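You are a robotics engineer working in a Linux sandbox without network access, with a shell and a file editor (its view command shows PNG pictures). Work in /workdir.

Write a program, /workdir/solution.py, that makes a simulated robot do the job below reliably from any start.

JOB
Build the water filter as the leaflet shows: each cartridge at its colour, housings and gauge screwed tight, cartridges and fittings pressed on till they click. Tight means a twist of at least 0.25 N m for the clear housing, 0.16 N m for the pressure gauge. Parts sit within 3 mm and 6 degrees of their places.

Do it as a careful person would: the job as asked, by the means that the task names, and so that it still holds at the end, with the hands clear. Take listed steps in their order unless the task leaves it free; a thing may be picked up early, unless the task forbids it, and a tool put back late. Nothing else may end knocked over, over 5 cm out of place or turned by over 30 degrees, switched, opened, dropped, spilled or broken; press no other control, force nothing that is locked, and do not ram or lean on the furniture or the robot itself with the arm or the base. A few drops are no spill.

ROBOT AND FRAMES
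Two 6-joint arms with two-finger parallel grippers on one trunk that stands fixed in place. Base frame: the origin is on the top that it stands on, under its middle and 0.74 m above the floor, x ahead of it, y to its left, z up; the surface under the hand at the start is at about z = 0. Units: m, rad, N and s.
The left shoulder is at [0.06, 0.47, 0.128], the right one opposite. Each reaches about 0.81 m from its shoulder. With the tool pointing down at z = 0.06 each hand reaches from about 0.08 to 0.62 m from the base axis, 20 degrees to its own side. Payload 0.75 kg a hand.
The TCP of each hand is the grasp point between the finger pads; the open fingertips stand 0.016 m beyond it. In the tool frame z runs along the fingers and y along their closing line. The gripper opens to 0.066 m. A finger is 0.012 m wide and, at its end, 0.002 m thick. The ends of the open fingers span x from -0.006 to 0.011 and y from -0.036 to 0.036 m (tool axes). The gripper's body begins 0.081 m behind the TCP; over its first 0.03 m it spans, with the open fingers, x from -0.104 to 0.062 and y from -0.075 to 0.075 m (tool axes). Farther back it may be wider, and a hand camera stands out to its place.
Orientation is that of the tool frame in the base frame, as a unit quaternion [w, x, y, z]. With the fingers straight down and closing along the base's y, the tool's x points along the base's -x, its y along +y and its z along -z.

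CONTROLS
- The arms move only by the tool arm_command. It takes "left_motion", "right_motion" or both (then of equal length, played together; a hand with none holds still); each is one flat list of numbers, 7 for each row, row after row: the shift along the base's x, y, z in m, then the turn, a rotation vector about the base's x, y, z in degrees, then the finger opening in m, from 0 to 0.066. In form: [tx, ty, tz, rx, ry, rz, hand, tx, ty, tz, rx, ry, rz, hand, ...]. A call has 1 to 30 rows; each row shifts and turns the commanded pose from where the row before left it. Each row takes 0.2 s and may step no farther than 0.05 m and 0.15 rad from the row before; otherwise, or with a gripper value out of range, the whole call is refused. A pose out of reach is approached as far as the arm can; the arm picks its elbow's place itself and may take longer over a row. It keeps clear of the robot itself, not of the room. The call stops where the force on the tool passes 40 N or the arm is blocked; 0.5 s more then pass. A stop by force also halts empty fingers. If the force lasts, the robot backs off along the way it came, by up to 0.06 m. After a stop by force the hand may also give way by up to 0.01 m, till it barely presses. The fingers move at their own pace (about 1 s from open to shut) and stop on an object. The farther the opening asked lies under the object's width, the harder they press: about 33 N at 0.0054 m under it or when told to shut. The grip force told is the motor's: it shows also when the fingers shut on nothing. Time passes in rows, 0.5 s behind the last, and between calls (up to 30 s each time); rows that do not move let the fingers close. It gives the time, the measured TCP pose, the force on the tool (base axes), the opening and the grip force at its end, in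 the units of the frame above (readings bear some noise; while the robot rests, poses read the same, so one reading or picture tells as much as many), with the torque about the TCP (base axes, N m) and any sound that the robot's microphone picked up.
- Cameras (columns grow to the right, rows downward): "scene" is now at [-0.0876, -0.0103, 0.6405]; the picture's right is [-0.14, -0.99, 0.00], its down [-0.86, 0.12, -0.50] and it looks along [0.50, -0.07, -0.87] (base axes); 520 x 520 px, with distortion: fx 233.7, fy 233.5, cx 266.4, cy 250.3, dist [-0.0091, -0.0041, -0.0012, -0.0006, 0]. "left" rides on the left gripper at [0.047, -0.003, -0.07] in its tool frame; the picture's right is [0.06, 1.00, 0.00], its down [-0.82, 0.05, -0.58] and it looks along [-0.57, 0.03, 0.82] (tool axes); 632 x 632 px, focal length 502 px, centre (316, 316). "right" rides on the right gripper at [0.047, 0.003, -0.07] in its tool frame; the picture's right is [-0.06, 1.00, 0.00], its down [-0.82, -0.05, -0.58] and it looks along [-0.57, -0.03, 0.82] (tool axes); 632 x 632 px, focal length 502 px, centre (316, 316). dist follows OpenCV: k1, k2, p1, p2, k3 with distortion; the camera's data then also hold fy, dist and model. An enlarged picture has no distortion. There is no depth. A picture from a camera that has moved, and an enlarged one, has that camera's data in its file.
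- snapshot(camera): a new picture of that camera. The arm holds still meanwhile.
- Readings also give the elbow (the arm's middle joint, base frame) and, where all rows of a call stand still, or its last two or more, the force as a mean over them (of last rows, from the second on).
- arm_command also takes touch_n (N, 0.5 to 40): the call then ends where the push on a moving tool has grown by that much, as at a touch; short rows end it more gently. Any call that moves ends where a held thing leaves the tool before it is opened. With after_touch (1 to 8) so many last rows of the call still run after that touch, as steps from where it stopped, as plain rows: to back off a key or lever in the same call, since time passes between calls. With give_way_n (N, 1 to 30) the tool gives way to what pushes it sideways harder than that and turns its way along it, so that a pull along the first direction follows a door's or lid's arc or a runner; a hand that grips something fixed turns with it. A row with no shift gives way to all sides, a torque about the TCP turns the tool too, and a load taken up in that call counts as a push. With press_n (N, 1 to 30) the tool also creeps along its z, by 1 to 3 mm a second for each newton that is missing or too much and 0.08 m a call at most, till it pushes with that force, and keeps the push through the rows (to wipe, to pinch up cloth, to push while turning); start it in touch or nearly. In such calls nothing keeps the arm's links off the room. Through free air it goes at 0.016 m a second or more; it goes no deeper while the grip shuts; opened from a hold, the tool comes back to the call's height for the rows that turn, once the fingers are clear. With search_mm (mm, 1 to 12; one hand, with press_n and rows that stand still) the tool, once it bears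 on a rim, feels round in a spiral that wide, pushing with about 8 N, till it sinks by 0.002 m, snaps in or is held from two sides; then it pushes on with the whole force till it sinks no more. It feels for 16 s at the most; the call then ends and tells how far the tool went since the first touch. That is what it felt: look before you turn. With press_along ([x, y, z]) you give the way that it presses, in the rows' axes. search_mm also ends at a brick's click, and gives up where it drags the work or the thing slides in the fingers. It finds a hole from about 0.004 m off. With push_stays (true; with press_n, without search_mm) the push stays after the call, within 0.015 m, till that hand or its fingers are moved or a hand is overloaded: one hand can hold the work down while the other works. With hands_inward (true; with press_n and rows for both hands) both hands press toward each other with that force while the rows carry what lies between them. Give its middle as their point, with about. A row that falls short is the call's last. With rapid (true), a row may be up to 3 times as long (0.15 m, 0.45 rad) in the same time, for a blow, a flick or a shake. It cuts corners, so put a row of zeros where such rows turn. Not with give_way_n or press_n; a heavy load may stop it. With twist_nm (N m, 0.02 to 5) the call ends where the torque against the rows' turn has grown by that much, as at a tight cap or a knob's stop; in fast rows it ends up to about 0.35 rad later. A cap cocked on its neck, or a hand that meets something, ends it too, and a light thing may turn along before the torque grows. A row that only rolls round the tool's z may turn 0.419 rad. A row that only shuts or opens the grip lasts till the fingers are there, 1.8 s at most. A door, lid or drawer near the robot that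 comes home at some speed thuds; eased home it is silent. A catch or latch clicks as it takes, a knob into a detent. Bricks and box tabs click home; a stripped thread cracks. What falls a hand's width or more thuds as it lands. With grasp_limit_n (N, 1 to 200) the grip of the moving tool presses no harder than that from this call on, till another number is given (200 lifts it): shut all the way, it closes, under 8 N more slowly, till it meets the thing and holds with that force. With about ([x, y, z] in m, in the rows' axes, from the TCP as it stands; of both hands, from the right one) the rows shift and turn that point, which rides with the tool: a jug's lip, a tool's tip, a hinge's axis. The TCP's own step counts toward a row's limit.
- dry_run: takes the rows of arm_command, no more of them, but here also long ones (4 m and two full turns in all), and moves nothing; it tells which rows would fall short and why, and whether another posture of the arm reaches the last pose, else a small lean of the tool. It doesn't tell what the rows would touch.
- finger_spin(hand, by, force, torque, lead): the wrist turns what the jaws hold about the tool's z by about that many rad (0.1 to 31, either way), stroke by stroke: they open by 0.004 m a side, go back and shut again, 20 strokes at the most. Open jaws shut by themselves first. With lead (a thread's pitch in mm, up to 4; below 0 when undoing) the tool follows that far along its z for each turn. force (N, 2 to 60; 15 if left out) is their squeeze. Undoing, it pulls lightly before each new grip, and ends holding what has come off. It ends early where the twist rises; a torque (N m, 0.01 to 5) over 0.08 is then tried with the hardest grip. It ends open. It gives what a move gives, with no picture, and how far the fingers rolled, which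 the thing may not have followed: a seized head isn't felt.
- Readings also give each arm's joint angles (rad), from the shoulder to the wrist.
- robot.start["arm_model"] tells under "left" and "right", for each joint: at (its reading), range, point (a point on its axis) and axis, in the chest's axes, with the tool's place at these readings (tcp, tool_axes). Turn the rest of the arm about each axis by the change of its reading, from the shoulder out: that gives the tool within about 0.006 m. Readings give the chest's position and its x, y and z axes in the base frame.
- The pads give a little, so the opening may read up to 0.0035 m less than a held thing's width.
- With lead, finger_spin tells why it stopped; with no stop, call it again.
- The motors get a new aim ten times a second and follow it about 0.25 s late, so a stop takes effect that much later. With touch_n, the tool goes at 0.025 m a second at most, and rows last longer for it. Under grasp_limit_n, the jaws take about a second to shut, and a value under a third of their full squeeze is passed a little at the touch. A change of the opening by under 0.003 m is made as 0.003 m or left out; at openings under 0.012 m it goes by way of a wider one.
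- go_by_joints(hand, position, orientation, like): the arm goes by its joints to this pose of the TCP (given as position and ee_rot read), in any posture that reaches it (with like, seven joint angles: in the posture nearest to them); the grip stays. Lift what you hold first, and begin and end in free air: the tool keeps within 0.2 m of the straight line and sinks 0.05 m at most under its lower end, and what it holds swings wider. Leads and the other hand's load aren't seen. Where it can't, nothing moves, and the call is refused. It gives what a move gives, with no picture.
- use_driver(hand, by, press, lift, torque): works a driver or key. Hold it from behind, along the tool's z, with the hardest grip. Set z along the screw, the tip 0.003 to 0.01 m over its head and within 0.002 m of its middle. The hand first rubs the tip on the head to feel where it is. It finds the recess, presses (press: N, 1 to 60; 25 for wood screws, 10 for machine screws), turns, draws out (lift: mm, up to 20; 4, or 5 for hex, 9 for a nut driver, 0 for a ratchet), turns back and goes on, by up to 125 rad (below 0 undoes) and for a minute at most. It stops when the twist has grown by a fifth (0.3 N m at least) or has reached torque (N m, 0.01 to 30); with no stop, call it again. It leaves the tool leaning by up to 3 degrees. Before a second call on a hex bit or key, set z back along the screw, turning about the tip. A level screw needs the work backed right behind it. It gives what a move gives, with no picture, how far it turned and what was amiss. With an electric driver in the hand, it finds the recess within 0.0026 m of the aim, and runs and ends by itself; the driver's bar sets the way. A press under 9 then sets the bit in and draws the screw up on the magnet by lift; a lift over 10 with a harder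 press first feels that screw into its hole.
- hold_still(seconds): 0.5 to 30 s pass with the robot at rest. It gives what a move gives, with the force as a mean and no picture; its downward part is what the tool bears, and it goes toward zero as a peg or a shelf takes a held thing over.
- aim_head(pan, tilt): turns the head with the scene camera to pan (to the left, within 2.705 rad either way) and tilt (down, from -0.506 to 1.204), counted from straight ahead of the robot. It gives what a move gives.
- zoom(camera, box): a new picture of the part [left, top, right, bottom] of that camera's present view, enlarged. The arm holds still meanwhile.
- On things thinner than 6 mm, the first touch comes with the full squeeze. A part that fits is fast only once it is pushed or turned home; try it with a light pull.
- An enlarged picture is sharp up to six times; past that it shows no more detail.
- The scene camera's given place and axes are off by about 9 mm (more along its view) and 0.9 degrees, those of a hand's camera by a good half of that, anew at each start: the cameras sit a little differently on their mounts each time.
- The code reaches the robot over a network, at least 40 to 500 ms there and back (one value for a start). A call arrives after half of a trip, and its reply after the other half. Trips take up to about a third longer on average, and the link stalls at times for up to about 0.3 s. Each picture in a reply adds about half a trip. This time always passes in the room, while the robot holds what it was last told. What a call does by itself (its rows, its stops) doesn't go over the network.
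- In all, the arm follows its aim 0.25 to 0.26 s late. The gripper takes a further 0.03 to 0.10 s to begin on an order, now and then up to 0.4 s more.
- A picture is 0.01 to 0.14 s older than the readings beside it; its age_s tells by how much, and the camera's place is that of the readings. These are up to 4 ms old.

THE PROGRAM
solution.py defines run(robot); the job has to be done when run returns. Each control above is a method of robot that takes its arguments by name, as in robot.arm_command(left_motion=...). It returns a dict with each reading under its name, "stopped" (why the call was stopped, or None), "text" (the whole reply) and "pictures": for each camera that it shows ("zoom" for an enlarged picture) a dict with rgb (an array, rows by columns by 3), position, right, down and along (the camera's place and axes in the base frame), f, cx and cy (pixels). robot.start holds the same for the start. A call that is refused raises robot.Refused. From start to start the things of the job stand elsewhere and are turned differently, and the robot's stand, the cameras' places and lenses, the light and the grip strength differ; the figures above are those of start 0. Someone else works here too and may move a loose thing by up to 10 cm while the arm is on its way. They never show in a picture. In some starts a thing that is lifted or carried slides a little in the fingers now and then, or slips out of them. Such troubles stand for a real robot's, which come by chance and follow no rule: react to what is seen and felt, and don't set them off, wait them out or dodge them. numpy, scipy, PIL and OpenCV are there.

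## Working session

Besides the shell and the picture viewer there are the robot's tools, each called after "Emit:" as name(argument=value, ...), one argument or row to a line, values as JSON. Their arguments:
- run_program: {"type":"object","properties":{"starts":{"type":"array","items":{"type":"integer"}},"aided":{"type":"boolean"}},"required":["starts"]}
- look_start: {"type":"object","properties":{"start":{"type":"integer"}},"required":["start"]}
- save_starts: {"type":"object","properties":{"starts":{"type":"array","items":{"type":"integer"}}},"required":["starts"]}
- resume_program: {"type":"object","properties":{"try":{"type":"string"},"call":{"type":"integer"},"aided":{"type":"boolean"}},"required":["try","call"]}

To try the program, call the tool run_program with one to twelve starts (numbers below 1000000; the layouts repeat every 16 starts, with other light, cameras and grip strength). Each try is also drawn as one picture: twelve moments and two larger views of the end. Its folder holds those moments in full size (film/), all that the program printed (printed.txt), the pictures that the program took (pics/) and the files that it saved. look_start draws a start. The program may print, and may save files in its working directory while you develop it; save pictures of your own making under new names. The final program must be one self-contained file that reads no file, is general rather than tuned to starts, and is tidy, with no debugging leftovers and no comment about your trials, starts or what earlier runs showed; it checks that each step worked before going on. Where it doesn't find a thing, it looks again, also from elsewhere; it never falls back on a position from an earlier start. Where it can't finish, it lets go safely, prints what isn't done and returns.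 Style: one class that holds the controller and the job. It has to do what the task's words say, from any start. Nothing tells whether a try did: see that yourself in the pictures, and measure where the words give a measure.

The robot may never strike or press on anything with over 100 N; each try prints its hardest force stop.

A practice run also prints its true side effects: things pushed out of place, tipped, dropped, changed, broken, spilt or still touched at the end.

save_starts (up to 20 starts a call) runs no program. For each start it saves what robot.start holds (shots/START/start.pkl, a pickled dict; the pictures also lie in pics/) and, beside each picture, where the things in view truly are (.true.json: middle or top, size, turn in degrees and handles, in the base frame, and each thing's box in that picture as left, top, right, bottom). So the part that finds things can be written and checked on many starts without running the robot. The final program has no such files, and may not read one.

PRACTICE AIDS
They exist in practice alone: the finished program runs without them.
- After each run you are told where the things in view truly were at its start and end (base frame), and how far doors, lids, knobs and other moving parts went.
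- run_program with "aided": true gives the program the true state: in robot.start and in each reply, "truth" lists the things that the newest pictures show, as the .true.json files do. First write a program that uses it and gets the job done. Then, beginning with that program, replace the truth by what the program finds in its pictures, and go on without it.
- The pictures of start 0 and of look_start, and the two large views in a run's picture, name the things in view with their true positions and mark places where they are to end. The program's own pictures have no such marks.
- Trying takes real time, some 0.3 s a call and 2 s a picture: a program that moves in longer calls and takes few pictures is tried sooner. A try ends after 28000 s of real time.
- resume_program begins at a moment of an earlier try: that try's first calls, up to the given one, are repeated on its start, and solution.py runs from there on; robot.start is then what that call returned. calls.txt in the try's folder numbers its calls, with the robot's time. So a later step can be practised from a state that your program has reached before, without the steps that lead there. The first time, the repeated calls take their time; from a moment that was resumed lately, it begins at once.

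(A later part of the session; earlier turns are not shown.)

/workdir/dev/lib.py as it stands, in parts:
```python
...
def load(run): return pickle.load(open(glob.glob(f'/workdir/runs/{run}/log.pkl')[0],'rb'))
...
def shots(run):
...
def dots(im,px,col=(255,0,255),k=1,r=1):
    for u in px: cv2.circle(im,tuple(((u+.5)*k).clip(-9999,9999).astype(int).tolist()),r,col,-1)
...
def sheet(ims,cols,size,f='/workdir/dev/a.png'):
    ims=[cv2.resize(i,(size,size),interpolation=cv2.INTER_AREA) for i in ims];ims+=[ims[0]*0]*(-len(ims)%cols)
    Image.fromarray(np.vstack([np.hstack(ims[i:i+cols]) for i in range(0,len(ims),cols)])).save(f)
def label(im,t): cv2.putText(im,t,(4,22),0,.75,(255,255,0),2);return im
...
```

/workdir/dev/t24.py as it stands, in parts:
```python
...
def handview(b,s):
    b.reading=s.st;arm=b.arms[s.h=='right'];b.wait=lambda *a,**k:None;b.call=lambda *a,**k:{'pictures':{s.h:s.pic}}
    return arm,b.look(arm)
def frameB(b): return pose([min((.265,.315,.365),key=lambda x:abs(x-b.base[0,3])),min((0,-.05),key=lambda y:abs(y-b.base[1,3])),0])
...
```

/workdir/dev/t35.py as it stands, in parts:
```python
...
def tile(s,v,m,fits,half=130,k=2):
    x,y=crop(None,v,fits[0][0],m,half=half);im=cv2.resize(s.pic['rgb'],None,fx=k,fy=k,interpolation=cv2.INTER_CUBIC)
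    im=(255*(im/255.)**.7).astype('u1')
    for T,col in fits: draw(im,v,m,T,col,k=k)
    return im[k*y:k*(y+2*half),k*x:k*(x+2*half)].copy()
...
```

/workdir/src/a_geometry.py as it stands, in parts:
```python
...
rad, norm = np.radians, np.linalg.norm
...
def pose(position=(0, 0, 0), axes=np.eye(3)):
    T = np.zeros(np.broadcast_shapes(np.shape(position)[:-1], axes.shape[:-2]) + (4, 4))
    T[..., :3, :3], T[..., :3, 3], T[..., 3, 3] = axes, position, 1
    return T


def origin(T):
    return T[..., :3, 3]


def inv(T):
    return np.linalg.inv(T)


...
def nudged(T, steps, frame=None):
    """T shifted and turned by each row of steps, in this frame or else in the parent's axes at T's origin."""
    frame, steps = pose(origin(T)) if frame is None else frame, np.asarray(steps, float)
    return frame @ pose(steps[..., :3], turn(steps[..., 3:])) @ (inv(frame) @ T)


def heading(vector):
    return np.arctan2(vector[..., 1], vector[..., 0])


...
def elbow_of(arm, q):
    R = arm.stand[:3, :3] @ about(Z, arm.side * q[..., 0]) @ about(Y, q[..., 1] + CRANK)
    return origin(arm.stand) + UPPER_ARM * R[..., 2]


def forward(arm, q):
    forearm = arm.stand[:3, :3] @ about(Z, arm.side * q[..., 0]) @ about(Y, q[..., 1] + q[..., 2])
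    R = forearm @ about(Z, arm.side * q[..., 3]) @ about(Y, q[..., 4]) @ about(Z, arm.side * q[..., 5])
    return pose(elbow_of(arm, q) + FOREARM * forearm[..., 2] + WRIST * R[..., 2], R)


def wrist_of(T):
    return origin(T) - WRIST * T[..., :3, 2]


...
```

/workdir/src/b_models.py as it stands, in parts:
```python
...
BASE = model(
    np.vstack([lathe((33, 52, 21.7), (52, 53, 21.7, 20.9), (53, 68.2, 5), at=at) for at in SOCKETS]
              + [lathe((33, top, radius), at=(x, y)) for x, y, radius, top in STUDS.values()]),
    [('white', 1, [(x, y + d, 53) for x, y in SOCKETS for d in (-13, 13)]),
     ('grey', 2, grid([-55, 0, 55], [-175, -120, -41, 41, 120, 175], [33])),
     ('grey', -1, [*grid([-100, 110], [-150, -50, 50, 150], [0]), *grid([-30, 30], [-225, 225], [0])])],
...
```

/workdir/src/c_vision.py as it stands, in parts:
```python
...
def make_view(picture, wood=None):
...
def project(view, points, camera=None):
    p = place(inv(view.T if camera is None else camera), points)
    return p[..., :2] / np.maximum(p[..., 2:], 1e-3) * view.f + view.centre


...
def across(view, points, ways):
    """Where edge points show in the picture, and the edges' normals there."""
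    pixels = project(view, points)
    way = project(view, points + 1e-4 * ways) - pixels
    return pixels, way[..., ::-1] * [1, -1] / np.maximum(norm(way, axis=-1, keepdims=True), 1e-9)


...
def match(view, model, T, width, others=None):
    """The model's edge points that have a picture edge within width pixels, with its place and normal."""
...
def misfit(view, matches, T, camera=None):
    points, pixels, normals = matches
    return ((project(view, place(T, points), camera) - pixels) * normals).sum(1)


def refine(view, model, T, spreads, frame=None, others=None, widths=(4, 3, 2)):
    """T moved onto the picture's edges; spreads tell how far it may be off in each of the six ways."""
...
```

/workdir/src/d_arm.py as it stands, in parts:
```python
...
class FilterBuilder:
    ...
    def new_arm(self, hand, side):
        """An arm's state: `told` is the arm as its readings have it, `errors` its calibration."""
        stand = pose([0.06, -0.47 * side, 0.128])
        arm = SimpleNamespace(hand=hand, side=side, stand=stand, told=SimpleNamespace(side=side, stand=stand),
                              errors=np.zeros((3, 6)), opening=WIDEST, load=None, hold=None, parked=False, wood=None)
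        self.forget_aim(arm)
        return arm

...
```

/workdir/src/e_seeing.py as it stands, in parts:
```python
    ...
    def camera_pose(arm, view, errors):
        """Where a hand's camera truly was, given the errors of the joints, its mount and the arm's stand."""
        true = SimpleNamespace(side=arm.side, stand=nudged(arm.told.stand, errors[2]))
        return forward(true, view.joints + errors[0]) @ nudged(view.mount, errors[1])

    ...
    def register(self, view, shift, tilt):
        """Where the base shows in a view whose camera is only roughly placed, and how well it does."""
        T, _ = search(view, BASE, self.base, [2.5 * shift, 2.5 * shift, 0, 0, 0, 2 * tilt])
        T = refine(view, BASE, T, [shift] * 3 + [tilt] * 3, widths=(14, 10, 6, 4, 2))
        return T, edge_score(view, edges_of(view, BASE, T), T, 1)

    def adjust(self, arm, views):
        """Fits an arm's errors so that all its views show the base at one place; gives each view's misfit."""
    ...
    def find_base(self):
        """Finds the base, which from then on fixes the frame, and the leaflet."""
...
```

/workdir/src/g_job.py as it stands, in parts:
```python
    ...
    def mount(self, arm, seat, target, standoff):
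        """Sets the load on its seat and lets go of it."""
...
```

Emit:
run_program(
  starts=[0,5,9,13,22,27],
  aided=true,
)

```text
start 0: the program ran to its end; ended at 236 s after 140 calls; force stops 0; side effects: none; picture: runs/033_start0/film.png
truly, at the start (base frame, m): red seal ring middle [0.487, 0.001, 0.015], turned -79.0 degrees; red seal ring middle [0.501, -0.07, 0.015], turned -79.0 degrees; red seal ring middle [0.514, -0.141, 0.015], turned -79.0 degrees; white cartridge middle [0.298, 0.215, 0.044], turned 166.0 degrees; clear housing middle [0.238, -0.279, 0.064], turned -127.0 degrees; black cartridge middle [0.246, 0.097, 0.044], turned -93.0 degrees; clear housing middle [0.384, -0.32, 0.064], turned -69.0 degrees; green cartridge middle [0.456, 0.182, 0.044], turned 101.0 degrees; clear housing middle [0.516, -0.246, 0.064], turned 97.0 degrees; inlet elbow middle [0.174, 0.29, 0.018], turned 120.0 degrees; blue knob middle [0.492, -0.335, 0.014], turned -11.0 degrees; swan neck spout middle [0.294, -0.445, 0.07], turned 174.0 degrees; yellow month wheel middle [0.174, 0.22, 0.007], turned -121.0 degrees; pressure gauge middle [0.354, 0.334, 0.017], turned -21.0 degrees; filter base middle [0.365, -0.05, 0.035], turned -90.0 degrees; ring rest middle [0.501, -0.07, 0.006], turned -79.0 degrees
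truly, at the end (base frame, m): red seal ring middle [0.487, 0.001, 0.015], turned -79.0 degrees; red seal ring middle [0.501, -0.07, 0.015], turned -79.0 degrees; red seal ring middle [0.514, -0.141, 0.015], turned -79.0 degrees; white cartridge middle [0.298, 0.215, 0.044], turned 166.0 degrees; clear housing middle [0.238, -0.279, 0.064], turned -127.0 degrees; black cartridge middle [0.246, 0.097, 0.044], turned -93.0 degrees; clear housing middle [0.384, -0.32, 0.064], turned -69.0 degrees; green cartridge middle [0.456, 0.182, 0.044], turned 101.0 degrees; clear housing middle [0.516, -0.246, 0.064], turned 97.0 degrees; inlet elbow middle [0.174, 0.29, 0.018], turned 120.0 degrees; blue knob middle [0.492, -0.335, 0.014], turned -11.0 degrees; swan neck spout middle [0.294, -0.445, 0.07], turned 174.0 degrees; yellow month wheel middle [0.174, 0.22, 0.007], turned -121.0 degrees; pressure gauge middle [0.354, 0.334, 0.017], turned -21.0 degrees; foot gasket middle [0.265, -0.61, 0.014], turned -90.0 degrees; slip ring middle [0.265, -0.68, 0.016], turned -90.0 degrees
cpu 16

start 5: the program ran to its end; ended at 199 s after 138 calls; force stops 0; side effects: none; picture: runs/033_start5/film.png
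truly, at the start (base frame, m): red seal ring middle [0.491, -0.039, 0.015], turned -97.0 degrees; red seal ring middle [0.482, -0.11, 0.015], turned -97.0 degrees; red seal ring middle [0.474, -0.182, 0.015], turned -97.0 degrees; white cartridge middle [0.282, 0.247, 0.044], turned -64.0 degrees; clear housing middle [0.168, -0.224, 0.064], turned 137.0 degrees; black cartridge middle [0.148, 0.065, 0.044], turned 117.0 degrees; clear housing middle [0.145, -0.328, 0.064], turned -67.0 degrees; green cartridge middle [0.388, 0.203, 0.044], turned -13.0 degrees; clear housing middle [0.296, -0.302, 0.064], turned 119.0 degrees; inlet elbow middle [0.285, 0.336, 0.018], turned 44.0 degrees; blue knob middle [0.348, -0.445, 0.014], turned 109.0 degrees; swan neck spout middle [0.55, -0.307, 0.07], turned -6.0 degrees; yellow month wheel middle [0.165, 0.281, 0.007], turned -91.0 degrees; pressure gauge middle [0.425, 0.392, 0.017], turned -137.0 degrees; filter base middle [0.315, -0.05, 0.035], turned -90.0 degrees; ring rest middle [0.482, -0.11, 0.006], turned -97.0 degrees
truly, at the end (base frame, m): red seal ring middle [0.491, -0.039, 0.015], turned -97.0 degrees; red seal ring middle [0.482, -0.11, 0.015], turned -97.0 degrees; red seal ring middle [0.474, -0.182, 0.015], turned -97.0 degrees; white cartridge middle [0.282, 0.247, 0.044], turned -64.0 degrees; clear housing middle [0.168, -0.224, 0.064], turned 137.0 degrees; black cartridge middle [0.148, 0.065, 0.044], turned 117.0 degrees; clear housing middle [0.145, -0.328, 0.064], turned -67.0 degrees; green cartridge middle [0.388, 0.203, 0.044], turned -13.0 degrees; clear housing middle [0.296, -0.302, 0.064], turned 119.0 degrees; inlet elbow middle [0.285, 0.336, 0.018], turned 44.0 degrees;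 blue knob middle [0.348, -0.445, 0.014], turned 109.0 degrees; swan neck spout middle [0.55, -0.307, 0.07], turned -6.0 degrees; yellow month wheel middle [0.165, 0.281, 0.007], turned -91.0 degrees; pressure gauge middle [0.425, 0.392, 0.017], turned -137.0 degrees; foot gasket middle [0.215, -0.61, 0.014], turned -90.0 degrees; foot flange middle [0.305, -0.63, 0.006], turned -90.0 degrees
cpu 12

start 9: the program ran to its end; ended at 207 s after 142 calls; force stops 0; side effects: none; picture: runs/033_start9/film.png
truly, at the start (base frame, m): red seal ring middle [0.486, 0.029, 0.015], turned -89.0 degrees; red seal ring middle [0.487, -0.043, 0.015], turned -89.0 degrees; red seal ring middle [0.488, -0.115, 0.015], turned -89.0 degrees; white cartridge middle [0.342, 0.193, 0.044], turned 75.0 degrees; clear housing middle [0.114, -0.312, 0.064], turned 28.0 degrees; black cartridge middle [0.121, 0.038, 0.044], turned 140.0 degrees; clear housing middle [0.235, -0.257, 0.064], turned 157.0 degrees; green cartridge middle [0.415, 0.29, 0.044], turned 49.0 degrees; clear housing middle [0.397, -0.314, 0.064], turned 159.0 degrees; inlet elbow middle [0.176, 0.322, 0.018], turned 107.0 degrees; blue knob middle [0.221, -0.052, 0.014], turned 113.0 degrees; swan neck spout middle [0.632, -0.164, 0.07], turned -23.0 degrees; yellow month wheel middle [0.245, 0.048, 0.007], turned -1.0 degrees; pressure gauge middle [0.344, 0.331, 0.017], turned 131.0 degrees; filter base middle [0.365, -0.05, 0.035], turned -90.0 degrees; ring rest middle [0.487, -0.043, 0.006], turned -89.0 degrees
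truly, at the end (base frame, m): red seal ring middle [0.486, 0.029, 0.015], turned -89.0 degrees; red seal ring middle [0.487, -0.043, 0.015], turned -89.0 degrees; red seal ring middle [0.488, -0.115, 0.015], turned -89.0 degrees; white cartridge middle [0.342, 0.193, 0.044], turned 75.0 degrees; clear housing middle [0.114, -0.312, 0.064], turned 28.0 degrees; black cartridge middle [0.121, 0.038, 0.044], turned 140.0 degrees; clear housing middle [0.235, -0.257, 0.064], turned 157.0 degrees; green cartridge middle [0.415, 0.29, 0.044], turned 49.0 degrees; clear housing middle [0.397, -0.314, 0.064], turned 159.0 degrees; inlet elbow middle [0.176, 0.322, 0.018], turned 107.0 degrees; blue knob middle [0.221, -0.052, 0.014], turned 113.0 degrees; swan neck spout middle [0.632, -0.164, 0.07], turned -23.0 degrees; yellow month wheel middle [0.245, 0.048, 0.007], turned -1.0 degrees; pressure gauge middle [0.344, 0.331, 0.017], turned 131.0 degrees; foot gasket middle [0.265, -0.61, 0.014], turned -90.0 degrees; slip ring middle [0.265, -0.68, 0.016], turned -90.0 degrees
cpu 15

start 13: the program ran to its end; ended at 202 s after 136 calls; force stops 0; side effects: none; picture: runs/033_start13/film.png
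truly, at the start (base frame, m): red seal ring middle [0.534, -0.023, 0.015], turned -91.0 degrees; red seal ring middle [0.533, -0.095, 0.015], turned -91.0 degrees; red seal ring middle [0.533, -0.167, 0.015], turned -91.0 degrees; white cartridge middle [0.408, 0.244, 0.044], turned 131.0 degrees; clear housing middle [0.053, -0.312, 0.064], turned 51.0 degrees; black cartridge middle [0.199, 0.177, 0.044], turned -84.0 degrees; clear housing middle [0.313, -0.368, 0.064], turned 96.0 degrees; green cartridge middle [0.481, 0.064, 0.044], turned -64.0 degrees; clear housing middle [0.442, -0.326, 0.064], turned 118.0 degrees; inlet elbow middle [0.157, 0.1, 0.018], turned 145.0 degrees; swan neck spout middle [0.193, -0.317, 0.07], turned -158.0 degrees; yellow month wheel middle [0.21, 0.317, 0.007], turned -14.0 degrees; pressure gauge middle [0.475, 0.343, 0.017], turned -119.0 degrees; filter base middle [0.365, -0.05, 0.035], turned -90.0 degrees; ring rest middle [0.533, -0.095, 0.006], turned -91.0 degrees; leaflet middle [0.629, 0.27, 0.133], turned -90.0 degrees
truly, at the end (base frame, m): red seal ring middle [0.534, -0.023, 0.015], turned -91.0 degrees; red seal ring middle [0.533, -0.095, 0.015], turned -91.0 degrees; red seal ring middle [0.533, -0.167, 0.015], turned -91.0 degrees; white cartridge middle [0.408, 0.244, 0.044], turned 131.0 degrees; clear housing middle [0.053, -0.312, 0.064], turned 51.0 degrees; black cartridge middle [0.199, 0.177, 0.044], turned -84.0 degrees; clear housing middle [0.313, -0.368, 0.064], turned 96.0 degrees; green cartridge middle [0.481, 0.064, 0.044], turned -64.0 degrees; clear housing middle [0.442, -0.326, 0.064], turned 118.0 degrees; inlet elbow middle [0.157, 0.1, 0.018], turned 145.0 degrees; blue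 knob middle [0.4, -0.44, 0.014], turned 40.0 degrees; swan neck spout middle [0.193, -0.317, 0.07], turned -158.0 degrees; yellow month wheel middle [0.21, 0.317, 0.007], turned -14.0 degrees; pressure gauge middle [0.475, 0.343, 0.017], turned -119.0 degrees; foot gasket middle [0.265, -0.61, 0.014], turned -90.0 degrees; slip ring middle [0.265, -0.68, 0.016], turned -90.0 degrees
cpu 14

start 22: the program ran to its end; ended at 189 s after 134 calls; force stops 0; side effects: none; picture: runs/033_start22/film.png
truly, at the start (base frame, m): red seal ring middle [0.431, 0.017, 0.015], turned -105.0 degrees; red seal ring middle [0.412, -0.053, 0.015], turned -105.0 degrees; red seal ring middle [0.394, -0.123, 0.015], turned -105.0 degrees; white cartridge middle [0.299, 0.266, 0.044], turned -119.0 degrees; clear housing middle [0.039, -0.102, 0.064], turned -45.0 degrees; black cartridge middle [0.089, 0.335, 0.044], turned 94.0 degrees; clear housing middle [0.176, -0.282, 0.064], turned -113.0 degrees; green cartridge middle [0.393, 0.15, 0.044], turned -103.0 degrees; clear housing middle [0.371, -0.254, 0.064], turned 32.0 degrees; inlet elbow middle [0.087, 0.207, 0.018], turned 96.0 degrees; blue knob middle [0.212, -0.464, 0.014], turned -13.0 degrees; swan neck spout middle [0.485, -0.295, 0.07], turned -150.0 degrees; yellow month wheel middle [0.185, 0.424, 0.007], turned -115.0 degrees; pressure gauge middle [0.314, 0.341, 0.017], turned -64.0 degrees; filter base middle [0.265, 0.0, 0.035], turned -90.0 degrees; ring rest middle [0.412, -0.053, 0.006], turned -105.0 degrees
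truly, at the end (base frame, m): red seal ring middle [0.431, 0.017, 0.015], turned -105.0 degrees; red seal ring middle [0.412, -0.053, 0.015], turned -105.0 degrees; red seal ring middle [0.394, -0.123, 0.015], turned -105.0 degrees; white cartridge middle [0.299, 0.266, 0.044], turned -119.0 degrees; clear housing middle [0.039, -0.102, 0.064], turned -45.0 degrees; black cartridge middle [0.089, 0.335, 0.044], turned 94.0 degrees; clear housing middle [0.176, -0.282, 0.064], turned -113.0 degrees; green cartridge middle [0.393, 0.15, 0.044], turned -103.0 degrees; clear housing middle [0.371, -0.254, 0.064], turned 32.0 degrees; inlet elbow middle [0.087, 0.207, 0.018], turned 96.0 degrees; blue knob middle [0.212, -0.464, 0.014], turned -13.0 degrees; swan neck spout middle [0.485, -0.295, 0.07], turned -150.0 degrees; yellow month wheel middle [0.185, 0.424, 0.007], turned -115.0 degrees; pressure gauge middle [0.314, 0.341, 0.017], turned -64.0 degrees; foot gasket middle [0.165, -0.56, 0.014], turned -90.0 degrees; foot flange middle [0.255, -0.58, 0.006], turned -90.0 degrees
cpu 13

start 27: the program ran to its end; ended at 194 s after 140 calls; force stops 0; side effects: none; picture: runs/033_start27/film.png
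truly, at the start (base frame, m): red seal ring middle [0.527, 0.011, 0.015], turned -91.0 degrees; red seal ring middle [0.525, -0.061, 0.015], turned -91.0 degrees; red seal ring middle [0.524, -0.133, 0.015], turned -91.0 degrees; white cartridge middle [0.289, 0.22, 0.044], turned -16.0 degrees; clear housing middle [0.209, -0.325, 0.064], turned -99.0 degrees; black cartridge middle [0.139, 0.141, 0.044], turned -6.0 degrees; clear housing middle [0.414, -0.325, 0.064], turned -124.0 degrees; green cartridge middle [0.429, 0.205, 0.044], turned -104.0 degrees; clear housing middle [0.525, -0.223, 0.064], turned -164.0 degrees; inlet elbow middle [0.37, 0.363, 0.018], turned -85.0 degrees; blue knob middle [0.309, -0.444, 0.014], turned 18.0 degrees; swan neck spout middle [0.166, -0.061, 0.07], turned -138.0 degrees; yellow month wheel middle [0.158, 0.356, 0.007], turned 166.0 degrees; pressure gauge middle [0.374, 0.275, 0.017], turned -60.0 degrees; foot flange middle [0.355, -0.63, 0.006], turned -90.0 degrees; valve cartridge middle [0.355, -0.72, 0.03], turned -90.0 degrees
truly, at the end (base frame, m): red seal ring middle [0.527, 0.011, 0.015], turned -91.0 degrees; red seal ring middle [0.525, -0.061, 0.015], turned -91.0 degrees; red seal ring middle [0.524, -0.133, 0.015], turned -91.0 degrees; white cartridge middle [0.289, 0.22, 0.044], turned -16.0 degrees; clear housing middle [0.209, -0.325, 0.064], turned -99.0 degrees; black cartridge middle [0.139, 0.141, 0.044], turned -6.0 degrees; clear housing middle [0.414, -0.325, 0.064], turned -124.0 degrees; green cartridge middle [0.429, 0.205, 0.044], turned -104.0 degrees; clear housing middle [0.525, -0.223, 0.064], turned -164.0 degrees; inlet elbow middle [0.37, 0.363, 0.018], turned -85.0 degrees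; blue knob middle [0.309, -0.444, 0.014], turned 18.0 degrees; swan neck spout middle [0.166, -0.061, 0.07], turned -138.0 degrees; yellow month wheel middle [0.158, 0.356, 0.007], turned 166.0 degrees; pressure gauge middle [0.374, 0.275, 0.017], turned -60.0 degrees; foot gasket middle [0.265, -0.61, 0.014], turned -90.0 degrees; slip ring middle [0.265, -0.68, 0.016], turned -90.0 degrees
cpu 14
```

```bash
cd /workdir/dev; grep -h "^[0-9]* \(left\|right\) " ../runs/033_start13/trace.txt | cut -c1-700; grep -c SETBACK ../runs/033_*/trace.txt; cat > t40.py <<'E'
from lib import *
def tagged(run):
    S={s.i:s for s in shots(run)};out=[]
    for l in open(f'/workdir/runs/{run}/trace.txt'):
        w=l.split()
        if w[1] in('base','part','fingers'): s=S[int(w[0])];s.tag=w[1];s.arg=' '.join(w[2:]);out.append(s)
    return out
if __name__=='__main__':
  ims=[]
  for s in tagged('033_start13'):
    if s.tag=='fingers': ims.append(label((255*(s.pic['rgb']/255.)**.55).astype('u1'),f"{s.h} {s.st[s.h+'_grip_width']}"))
  sheet(ims,3,560)
E
python t40.py
```

```text
8 left 109 [[62.0, 4.0, 79.0, -0.0, 97.0, 3.0], [-7.0, -26.0, 110.0, 15.0, 95.0, -86.0], [64.0, -56.0, 125.0, -4.0, 96.0, 13.0], [9.0, 24.0, 51.0, 15.0, 108.0, -102.0], [112.0, -21.0, 106.0, -15.0, 95.0, 90.0], [75.0, 41.0, 37.0, -0.0, 102.0, 76.0], [58.0, 37.0, 46.0, -18.0, 87.0, -118.0], [63.0, -15.0, 116.0, -1.0, 63.0, 4.0], [28.0, -7.0, 101.0, 13.0, 79.0, -62.0], [52.0, 24.0, 61.0, 17.0, 85.0, 122.0], [41.0, 22.0, 69.0, 0.0, 89.0, -74.0], [5.0, 11.0, 78.0, 14.0, 94.0, -105.0], [89.0, -8.0, 110.0, -14.0, 72.0, 68.0], [15.0, -21.0, 122.0, 14.0, 73.0, -69.0]]
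73 right 166 [[51.0, -10.0, 95.0, 0.0, 95.0, -3.0], [-30.0, -64.0, 126.0, 16.0, 113.0, -66.0], [4.0, 39.0, 41.0, 12.0, 109.0, -126.0], [69.0, 41.0, 37.0, -0.0, 102.0, 105.0], [115.0, -31.0, 114.0, -15.0, 100.0, 100.0], [32.0, -51.0, 139.0, 3.0, 77.0, -11.0], [-6.0, 6.0, 93.0, 14.0, 86.0, -110.0], [53.0, 33.0, 54.0, -17.0, 83.0, -121.0], [46.0, 20.0, 74.0, 18.0, 77.0, 114.0], [87.0, 1.0, 99.0, -15.0, 84.0, 107.0], [-8.0, -24.0, 124.0, 15.0, 78.0, -84.0], [41.0, 10.0, 88.0, -18.0, 72.0, -117.0], [20.0, -15.0, 108.0, 0.0, 87.0, -53.0], [47.0, 21.0, 65.0, -1.0, 114.0, -2.0]]
../runs/033_start0/trace.txt:0
../runs/033_start13/trace.txt:0
../runs/033_start22/trace.txt:0
../runs/033_start27/trace.txt:0
../runs/033_start5/trace.txt:0
../runs/033_start9/trace.txt:0
```

View /workdir/dev/a.png

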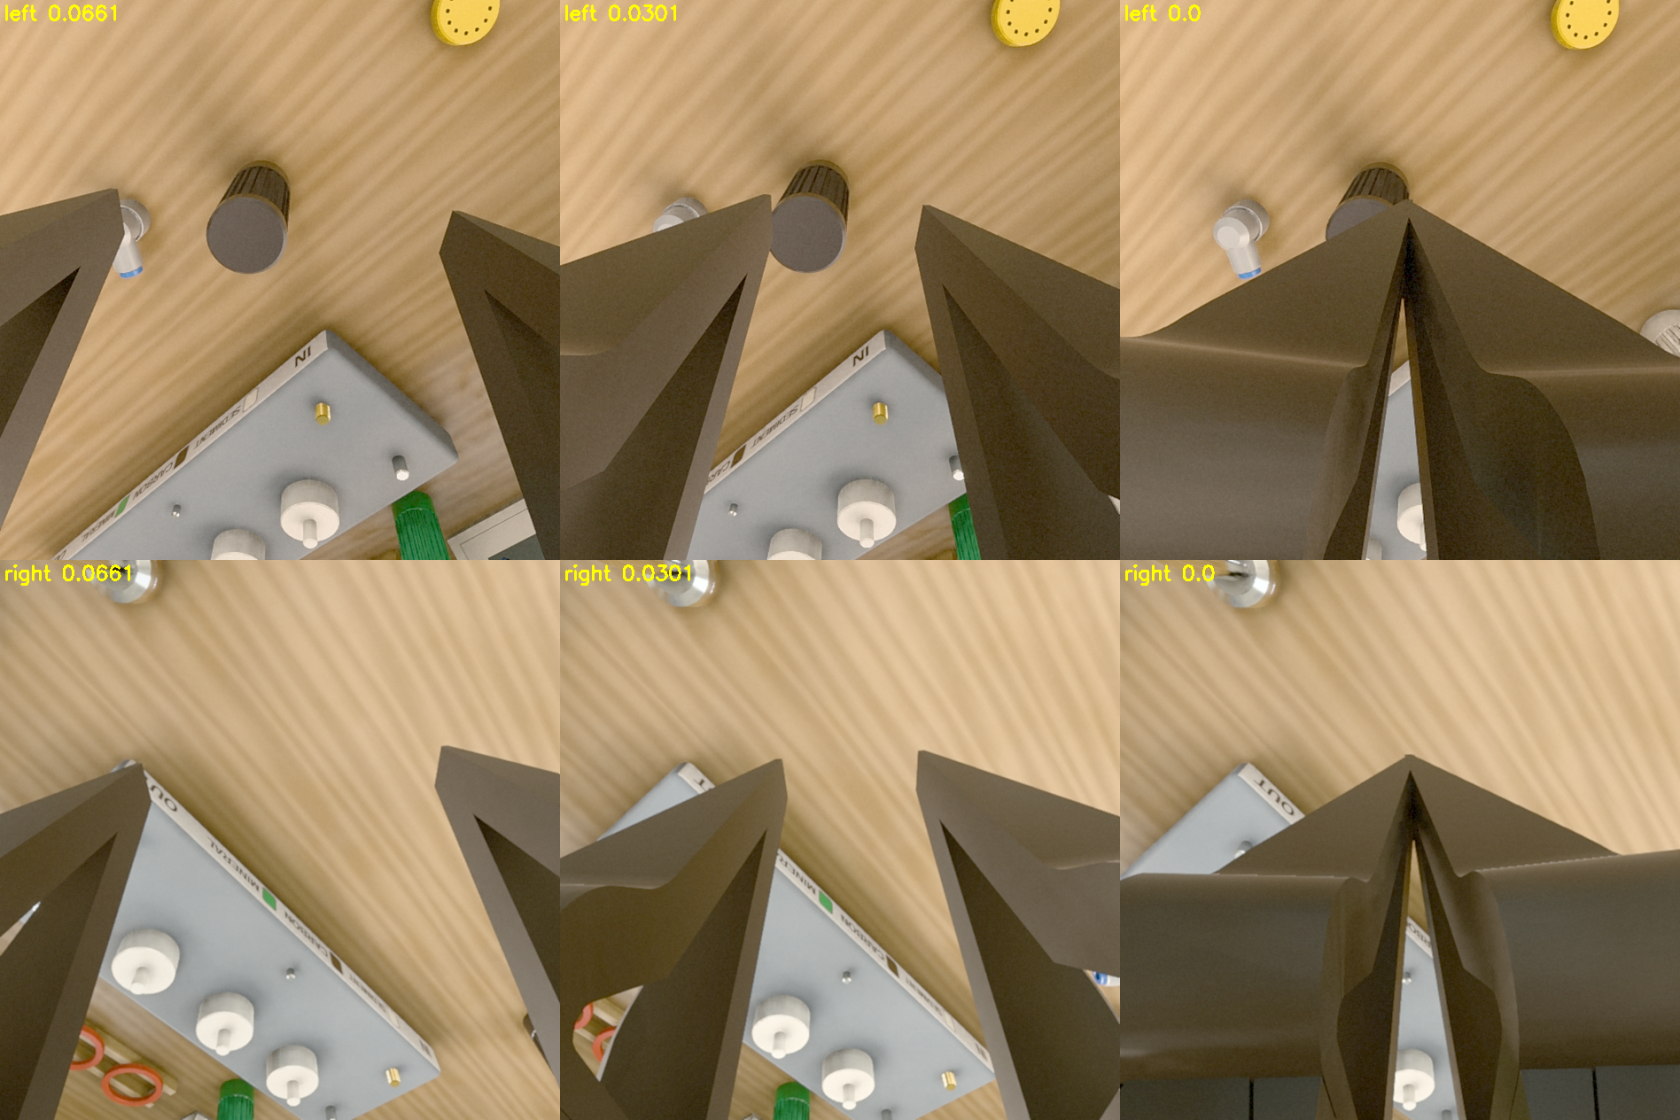

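```bash
cd /workdir/dev && cat > t41.py <<'E'
from t40 import *
from t24 import handview,frameB
RUNS=[f'033_start{i}' for i in(0,5,9,13,22,27)]
def fresh(run):
    L=load(run);b=FilterBuilder.__new__(FilterBuilder);b.reading=dict(L[0][2]);b.arms=[b.new_arm('left',-1),b.new_arm('right',1)];b.parts=[];b.clicked=False
    S=shots(run);b.scene_fix=np.eye(4);it=iter(S)
    b.call=lambda c,**k:{} if c=='aim_head' else (lambda s:{'pictures':{'scene':s.pic,'zoom':s.pic}})(next(it))
    b.find_base();return b
if __name__=='__main__':
  out={}
  for run in RUNS:
    b=fresh(run);T=tagged(run);F=frameB(b);print(run,'base',origin(b.base),np.degrees(heading(b.base[:3,0])))
    b.base=F
    for arm in b.arms:
        views=[];log=[];allv=[]
        for s in T:
            if s.h!=arm.hand or s.tag!='base': continue
            _,v=handview(b,s);P,q=b.register(v,.02 if len(views)<2 else .006,.05 if len(views)<2 else .015);log.append('%.2f/%.0f'%(q,1e3*norm(origin(P)-origin(b.base))));allv.append(v)
            if q>.45: v.matches=match(v,BASE,P,2);views.append(v);b.adjust(arm,views)
        for _ in range(2):
            for v in allv:
                v.T=b.camera_pose(arm,v,arm.errors);v.matches=match(v,BASE,refine(v,BASE,b.base,[.002]*3+[.005]*3,widths=(8,5,3,2)),2)
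            m=b.adjust(arm,allv)
        print(' ',arm.hand,' '.join(log));print('   ',np.degrees(arm.errors[0]).round(1),(1e3*arm.errors[1:,:3]).round(1).tolist(),np.degrees(arm.errors[1:,3:]).round(2).tolist(),'mis %.2f %.2f'%(np.median(m),m.max()))
        out[run,arm.hand]=dict(errors=arm.errors,base=b.base,views=[SimpleNamespace(joints=v.joints,mount=v.mount,matches=v.matches,f=v.f,centre=v.centre) for v in allv])
  pickle.dump(out,open('cal.pkl','wb'))
E
time python t41.py
```

```text
033_start0 base [ 0.3509 -0.047   0.    ] -0.09690054396460303
  left 0.78/17 0.89/10 0.61/3 0.76/3 0.71/3 0.63/2 0.70/1 0.85/1 0.74/5 0.61/1 0.66/1 0.65/2 0.86/2 0.87/2
    [ 0.1  0.2 -0.2 -1.1  2.  -1.3] [[3.7, -4.6, -10.4], [6.3, -1.0, -1.0]] [[-0.04, 0.45, 0.06], [0.01, -0.08, -0.17]] mis 0.42 0.62
  right 0.77/25 0.66/8 0.81/5 0.62/9 0.59/5 0.68/3 0.86/1 0.61/8 0.67/3 0.67/3 0.66/4 0.73/2 0.78/4 0.88/2
    [-0.3 -0.2 -0.1  3.7  1.9 -1.3] [[5.9, 0.6, -6.0], [6.1, -3.6, 1.4]] [[0.22, -0.49, -0.04], [-0.18, 0.19, -0.89]] mis 0.55 2.07
033_start5 base [ 0.3155 -0.0355  0.    ] -0.3696277271900422
  left 0.77/15 0.85/14 0.65/5 0.86/4 0.68/3 0.64/3 0.71/2 0.81/2 0.73/4 0.65/5 0.67/8 0.62/4 0.83/2 0.82/3
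    [ 0.3 -0.2 -0.  -3.4  0.9 -3.9] [[-9.1, -1.0, 8.6], [2.8, -2.7, -2.6]] [[0.1, 0.41, 0.07], [0.15, 0.07, -0.76]] mis 0.51 1.42
  right 0.75/22 0.69/7 0.66/2 0.83/1 0.80/2 0.55/4 0.69/2 0.62/1 0.63/1 0.77/1 0.63/1 0.76/1 0.61/4 0.83/1
    [ 0.  -0.2 -0.3 -0.   3.  -1. ] [[5.9, 0.8, 1.3], [8.8, -0.8, -1.7]] [[-0.54, -0.65, -0.04], [-0.26, 0.06, 0.09]] mis 0.37 0.69
033_start9 base [ 0.3519 -0.0646  0.    ] -0.03359050175461603
  left 0.79/23 0.84/6 0.59/12 0.63/1 0.63/2 0.79/2 0.69/2 0.87/2 0.74/5 0.63/8 0.86/1 0.81/2 0.70/2 0.88/3
    [-0.5  1.  -0.5  6.2  0.2  1.1] [[-4.5, 3.0, 0.2], [0.1, 6.6, -1.9]] [[-0.15, 0.77, -0.05], [-0.44, -0.98, 1.27]] mis 0.59 1.01
  right 0.78/22 0.73/12 0.84/1 0.61/5 0.62/0 0.68/2 0.59/1 0.66/3 0.87/1 0.55/2 0.60/3 0.75/1 0.89/1 0.83/3
    [ 0.2 -0.4  0.3 -2.2  0.2  1.1] [[-4.6, -4.0, 3.4], [2.5, 1.4, 1.4]] [[-0.05, 0.51, 0.05], [-0.21, 0.31, 0.56]] mis 0.33 0.67
033_start13 base [ 0.3694 -0.044   0.    ] -0.05494115842559462
  left 0.79/22 0.89/5 0.65/5 0.66/2 0.66/3 0.77/3 0.68/2 0.72/2 0.74/5 0.65/8 0.69/2 0.74/3 0.63/3 0.85/4
    [-0.2  0.3 -0.3  2.8 -1.7  0.7] [[-1.9, -1.8, 4.9], [-6.5, 2.9, -1.5]] [[0.06, 0.28, -0.02], [-0.51, -0.14, 0.52]] mis 0.45 0.85
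  right 0.75/30 0.58/3 0.88/2 0.83/2 0.55/2 0.61/3 0.64/10 0.72/3 0.66/4 0.79/2 0.70/5 0.78/2 0.70/0 0.87/0
    [-0.1  0.5  0.2  1.6 -2.7 -3.2] [[2.3, -1.4, -4.5], [-7.3, -2.8, 2.4]] [[0.14, -0.3, -0.05], [0.11, -0.27, -0.24]] mis 0.44 3.48
033_start22 base [0.2788 0.0061 0.    ] 0.48613398118447976
  left 0.74/16 0.61/11 0.73/5 0.56/8 0.66/1 0.81/1 0.79/2 0.64/1 0.62/4 0.78/1 0.59/2 0.59/4 0.74/2 0.76/2
    [ 0.1 -0.5  0.5 -0.7 -2.5 -2.4] [[1.7, 8.5, 5.3], [-6.2, -0.3, 1.3]] [[0.21, -0.27, 0.03], [0.15, 0.17, -0.18]] mis 0.38 0.74
  right 0.68/10 0.77/5 0.81/2 0.70/2 0.59/4 0.56/1 0.61/2 0.63/1 0.60/1 0.66/2 0.70/3 0.64/4 0.76/0 0.69/1
    [ 0.1 -0.3  0.4 -0.9 -1.5 -1.6] [[1.2, -3.1, -3.5], [-3.7, 0.8, 0.3]] [[0.04, -0.06, -0.03], [-0.17, -0.09, 0.15]] mis 0.39 0.63
033_start27 base [ 0.3632 -0.0583  0.    ] -0.5033100059020029
  left 0.81/15 0.85/14 0.70/1 0.63/3 0.65/2 0.82/1 0.69/2 0.78/4 0.69/6 0.87/2 0.81/1 0.80/1 0.73/4 0.85/2
    [ 0.3  0.1 -0.5 -2.9  1.6 -2.3] [[-6.5, 3.3, 6.9], [3.3, -2.0, -1.7]] [[0.02, -0.41, 0.04], [0.33, -0.1, -0.7]] mis 0.31 0.66
  right 0.71/15 0.47/9 0.49/16 0.02/8 0.10/7 0.08/15 0.06/10 0.07/15 0.13/22 0.14/12 0.17/15 0.12/22 0.65/23 0.54/14
    [ 0.2 -0.5 -0.1 -1.6 -0.  -4. ] [[5.4, -3.0, -7.8], [-0.2, 0.3, -0.2]] [[-0.47, 0.25, -0.04], [-0.06, 0.54, 0.38]] mis 0.51 1.00
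real	3m8.605s
user	3m43.767s
sys	0m5.306s
```

```bash
cd /workdir/dev && cat > t42.py <<'E'
from t41 import *
C=pickle.load(open('cal.pkl','rb'))
def fview(s,errors):
    v=make_view(s.pic);v.mount=inv(s.read)@v.T;v.T=v.mount@nudged(np.eye(4),errors);v.w=s.st[s.h+'_grip_width'];return v
def fpts(P,w,side):
    P=P*[1,side,1]+[0,side*w/2,0];pts=[];ways=[]
    for a,b,n in zip(P,P[1:],(14,6,14)):
        t=np.linspace(0,1,n+2)[1:-1,None];pts.append(a+(b-a)*t);ways.append(np.tile((b-a)/norm(b-a),(n,1)))
    return np.vstack(pts),np.vstack(ways)
D=[]
for run in RUNS:
    for s in tagged(run):
        if s.tag=='fingers' and s.st[s.h+'_grip_width']>.02:
            v=make_view(s.pic);v.mount=inv(s.read)@v.T;v.T=nudged(v.mount,C[run,s.h]['errors'][1]);v.w=s.st[s.h+'_grip_width'];v.key=(run,s.h);v.rgb=s.pic['rgb'];D.append(v)
if __name__=='__main__':
  P=np.array([[.014,.014,-.012],[.006,0,.016],[-.006,0,.016],[-.016,0,-.02]])
  ims=[]
  for v in D[:24:4]:
    im=(255*(v.rgb/255.)**.6).astype('u1')
    for side in(-1,1): dots(im,project(v,fpts(P,v.w,side)[0]),r=2)
    ims.append(im)
  sheet(ims,3,520)
E
python t42.py
```

```text
(no output)
```

View /workdir/dev/a.png

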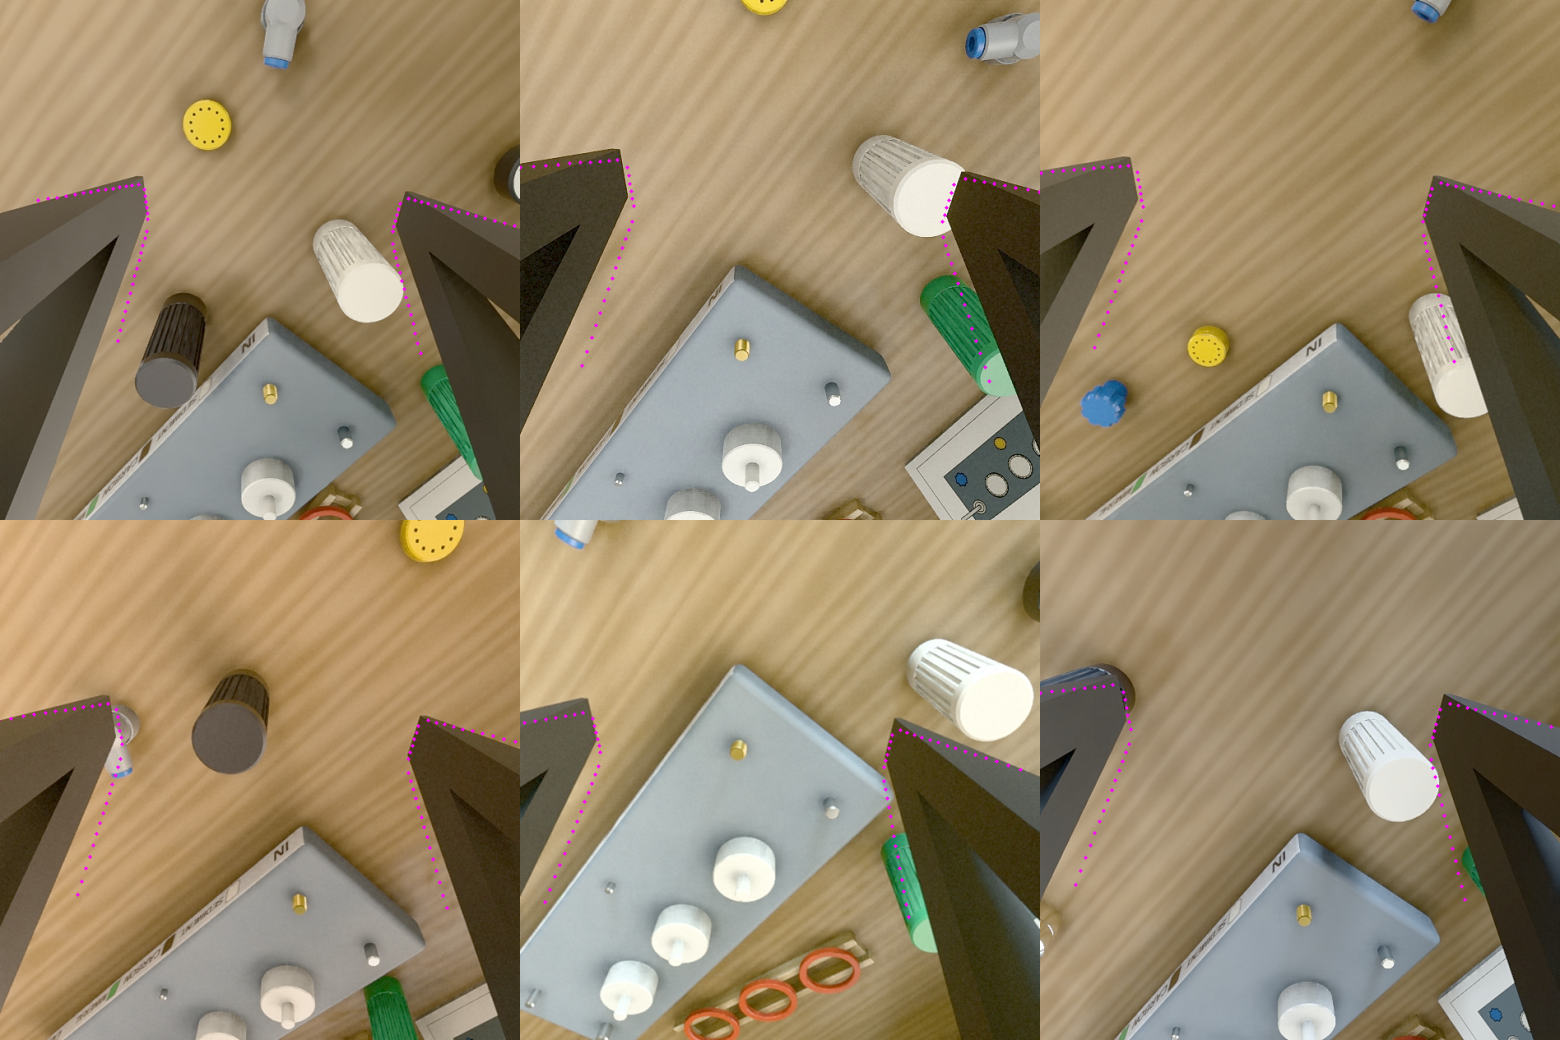

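```bash
cd /workdir/dev && cat > t43.py <<'E'
from t42 import *
keys=list(C);P=np.array([[.014,.014,-.012],[.0075,0.0003,.016],[-.005,0.0003,.016],[-.016,0.0035,-.02]])
def fmatch(v,P,cam,width):
    out=[]
    for side in(-1,1):
        p,w=fpts(P,v.w,side);v.T=cam;px,n=across(v,p,w);off=np.arange(-width,width+.1,.5)
        pr=px[:,None]+off[:,None]*n[:,None];val=map_coordinates(v.shade.mean(2),pr.T[::-1],order=1,mode='nearest').T
        sl=abs(val[:,2:]-val[:,:-2]);k=sl.argmax(1);ok=(sl.max(1)>.08)&(px>width+3).all(1)&(px<629-width).all(1)
        out.append((side,ok,px+off[k+1][:,None]*n,n))
    return out
E=np.array([C[k]['errors'][1] for k in keys]);E0=E.copy()
def res(P,E,M):
    r=[]
    for v,m in zip(D,M):
        cam=nudged(v.mount,E[keys.index(v.key)])
        for side,ok,px,n in m: r.append((((project(v,fpts(P,v.w,side)[0],cam)-px)*n).sum(1))[ok])
    return np.concatenate(r)
for width in(18,12,6,3):
    M=[fmatch(v,P,nudged(v.mount,E[keys.index(v.key)]),width) for v in D]
    def f(x):
        Q=x[:12].reshape(4,3);F=x[12:].reshape(-1,6)
        return np.r_[res(Q,F,M),((F-E0)/([.001]*3+[.002]*3)).ravel(),(Q[[0,3],2]-[-.012,-.02])/1e-4,(Q-P).ravel()/.01]
    x=least_squares(f,np.r_[P.ravel(),E.ravel()],loss='soft_l1',f_scale=width/6,x_scale=1e-3,max_nfev=12).x
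    P,E=x[:12].reshape(4,3),x[12:].reshape(-1,6);r=res(P,E,M);print(width,len(r),np.median(abs(r)),np.percentile(abs(r),90))
print((1e3*P).round(2));print(np.c_[1e3*(E-E0)[:,:3],np.degrees(E-E0)[:,3:],1e3*E[:,:3]].round(2))
pickle.dump((P,dict(zip(keys,E))),open('fing.pkl','wb'))
E
time python t43.py
```

```text
18 1507 0.6640059463263077 2.169718640591251
12 1505 0.4885877804414587 1.5716089217222569
6 1508 0.4788158319183371 1.4396415765186144
3 1506 0.47236770088567404 1.4286225532759858
[[ 13.63  14.39 -12.  ]
 [  8.56   0.1   16.26]
 [ -1.64  -0.07  15.84]
 [-15.01   3.68 -20.  ]]
[[ 0.26  0.02  0.48  0.06 -0.04 -0.01  3.98 -4.6  -9.9 ]
 [-1.36  2.46 -0.77  0.39  0.1   0.64  4.52  3.06 -6.77]
 [-0.01  0.72  1.31  0.31  0.03 -0.23 -9.11 -0.29  9.93]
 [-0.61  0.88  0.33  0.36 -0.03  0.03  5.32  1.69  1.66]
 [ 0.46  0.32  0.41 -0.09 -0.01 -0.23 -4.03  3.34  0.58]
 [ 0.19 -1.04 -1.27 -0.08  0.04 -1.02 -4.39 -5.02  2.15]
 [ 0.63  0.28  0.56 -0.03 -0.02 -0.59 -1.24 -1.55  5.5 ]
 [ 0.03 -0.26 -0.18  0.05  0.03 -0.01  2.33 -1.69 -4.72]
 [-0.38 -0.62 -0.37 -0.21 -0.03 -0.61  1.27  7.84  4.9 ]
 [-0.46 -0.21 -0.09 -0.03 -0.01  0.19  0.79 -3.35 -3.61]
 [ 0.    0.03  0.03 -0.07  0.01 -0.21 -6.47  3.32  6.91]
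 [ 0.47 -0.14 -0.6   0.03 -0.04 -0.02  5.91 -3.1  -8.38]]
real	0m24.373s
user	0m24.925s
sys	0m2.115s
```

```bash
cd /workdir/dev && cat > t44.py <<'E'
from t41 import *
C=pickle.load(open('cal.pkl','rb'));P,EM=pickle.load(open('fing.pkl','rb'))
def feats(arm,q):
    T=forward(arm,q);e=elbow_of(arm,q);w=wrist_of(T);s=origin(arm.stand);c=w+.1*T[...,:3,2]
    h=np.stack([np.cos(arm.side*q[...,0]),np.sin(arm.side*q[...,0]),0*q[...,0]],-1)
    t2=((e-s)*h).sum(-1)*.8+((w-s)*h).sum(-1)*.4+((c-s)*h).sum(-1);t3=((w-e)*h).sum(-1)*.6+((c-e)*h).sum(-1)
    fore=(w-e)/.3;g=np.cross(c-w,-Z);t4=(g*fore).sum(-1)*arm.side
    ax5=np.cross(fore,T[...,:3,2]);t5=(g*ax5).sum(-1)/norm(ax5,axis=-1)
    return np.stack([0*t2,t2,t3,t4*10,t5*10,0*t2],-1)
for (run,hand),c in C.items():
    side=-1 if hand=='left' else 1;told=SimpleNamespace(side=side,stand=pose([.06,-.47*side,.128]));V=c['views'];Q=np.array([v.joints for v in V]);Ft=feats(told,Q)
    sp=np.array([[0.02, 0.01, 0.01, 0.04, 0.04, 0.04],[1e-4]*6,[0.02, 0.02, 0.005, 0.005, 0.005, 0.03],[1e-9]*6,[1e-9]*6])
    out=[]
    for mode in('none','flex','gain','both'):
        s=sp.copy();s[3]=.03 if mode in('flex','both') else 1e-9;s[4]=.02 if mode in('gain','both') else 1e-9
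        def mis(x):
            e=x.reshape(5,6)*s;cams=forward(SimpleNamespace(side=side,stand=nudged(told.stand,e[2])),Q+e[0]+Ft*e[3]+(Q-Q.mean(0))*e[4])@nudged(V[0].mount,EM[run,hand]+e[1])
            return [misfit(v,v.matches,c['base'],k) for v,k in zip(V,cams)]
        x0=np.zeros((5,6));x0[[0,2]]=c['errors'][[0,2]]/s[[0,2]]
        x=x0.ravel()
        for sc in(5,.7): x=least_squares(lambda x:np.concatenate([x,*mis(x)]),x,loss='soft_l1',f_scale=sc,max_nfev=12).x
        m=np.array([np.median(abs(r)) for r in mis(x)]);e=x.reshape(5,6)*s
        out.append('%s %.2f %.2f'%(mode,np.median(m),m.max())+(' '+str(np.degrees(e[3,1:5]).round(1)) if mode in('flex',) else ' '+str((100*e[4]).round(1)) if mode=='gain' else ''))
    print(run[4:],hand,' | '.join(out))
E
time python t44.py
```

```text
start0 left none 0.41 0.60 | flex 0.40 0.52 [-0.2  0.8 -0.1 -0.1] | gain 0.42 0.50 [0.3 0.2 0.1 0.1 0.1 0. ] | both 0.38 0.54
start0 right none 0.54 2.31 | flex 0.59 1.77 [ 0.1  8.5 -0.  -0.9] | gain 0.60 1.41 [ 0.2  0.2 -0.2 -0.6 -0.6  0.2] | both 0.54 0.74
start5 left none 0.50 1.37 | flex 0.46 0.86 [-0.  -2.6  0.3  0.6] | gain 0.50 1.20 [ 0.4  0.4  0.3 -0.   0.  -0. ] | both 0.42 0.66
start5 right none 0.36 0.67 | flex 0.35 0.67 [ 0.1 -0.2  0.1 -0. ] | gain 0.37 0.59 [-0.4 -0.2 -0.  -0.2 -0.  -0.1] | both 0.36 0.62
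start9 left none 0.58 1.00 | flex 0.49 1.02 [-0.2  0.6  0.6  0.5] | gain 0.52 0.77 [ 0.1 -0.4 -0.1 -0.5 -0.4  0.2] | both 0.48 0.79
start9 right none 0.34 0.71 | flex 0.33 0.60 [ 0.1  1.5  0.1 -0.1] | gain 0.34 0.56 [ 0.1  0.2  0.  -0.5 -0.2  0. ] | both 0.34 0.49
start13 left none 0.42 0.88 | flex 0.35 0.97 [-0.2 -2.3 -0.2  0.4] | gain 0.38 1.02 [-0.  -0.1  0.3  0.7  0.4 -0. ] | both 0.35 0.87
start13 right none 0.45 3.49 | flex 0.59 0.78 [ 0.4 13.1  1.  -1. ] | gain 0.52 1.63 [ 0.5 -0.  -0.2 -1.7 -1.1  0.2] | both 0.44 0.90
start22 left none 0.40 0.77 | flex 0.38 0.73 [-0.   1.3 -0.1 -0.2] | gain 0.40 0.77 [ 0.  -0.  -0.  -0.1 -0.1  0. ] | both 0.37 0.70
start22 right none 0.39 0.61 | flex 0.40 0.53 [ 0.1  1.3  0.1 -0.2] | gain 0.38 0.53 [ 0.1  0.1 -0.  -0.2 -0.2  0. ] | both 0.39 0.54
start27 left none 0.32 0.61 | flex 0.32 0.54 [ 0.1 -1.7  0.   0.2] | gain 0.32 0.56 [-0.2  0.1  0.2  0.1  0.1 -0.1] | both 0.29 0.46
start27 right none 0.51 1.04 | flex 0.50 1.01 [-0.1  1.5 -0.1 -0.2] | gain 0.52 0.80 [ 0.1  0.2  0.2 -0.   0.   0. ] | both 0.49 0.61
real	0m25.107s
user	0m44.410s
sys	0m1.497s
```

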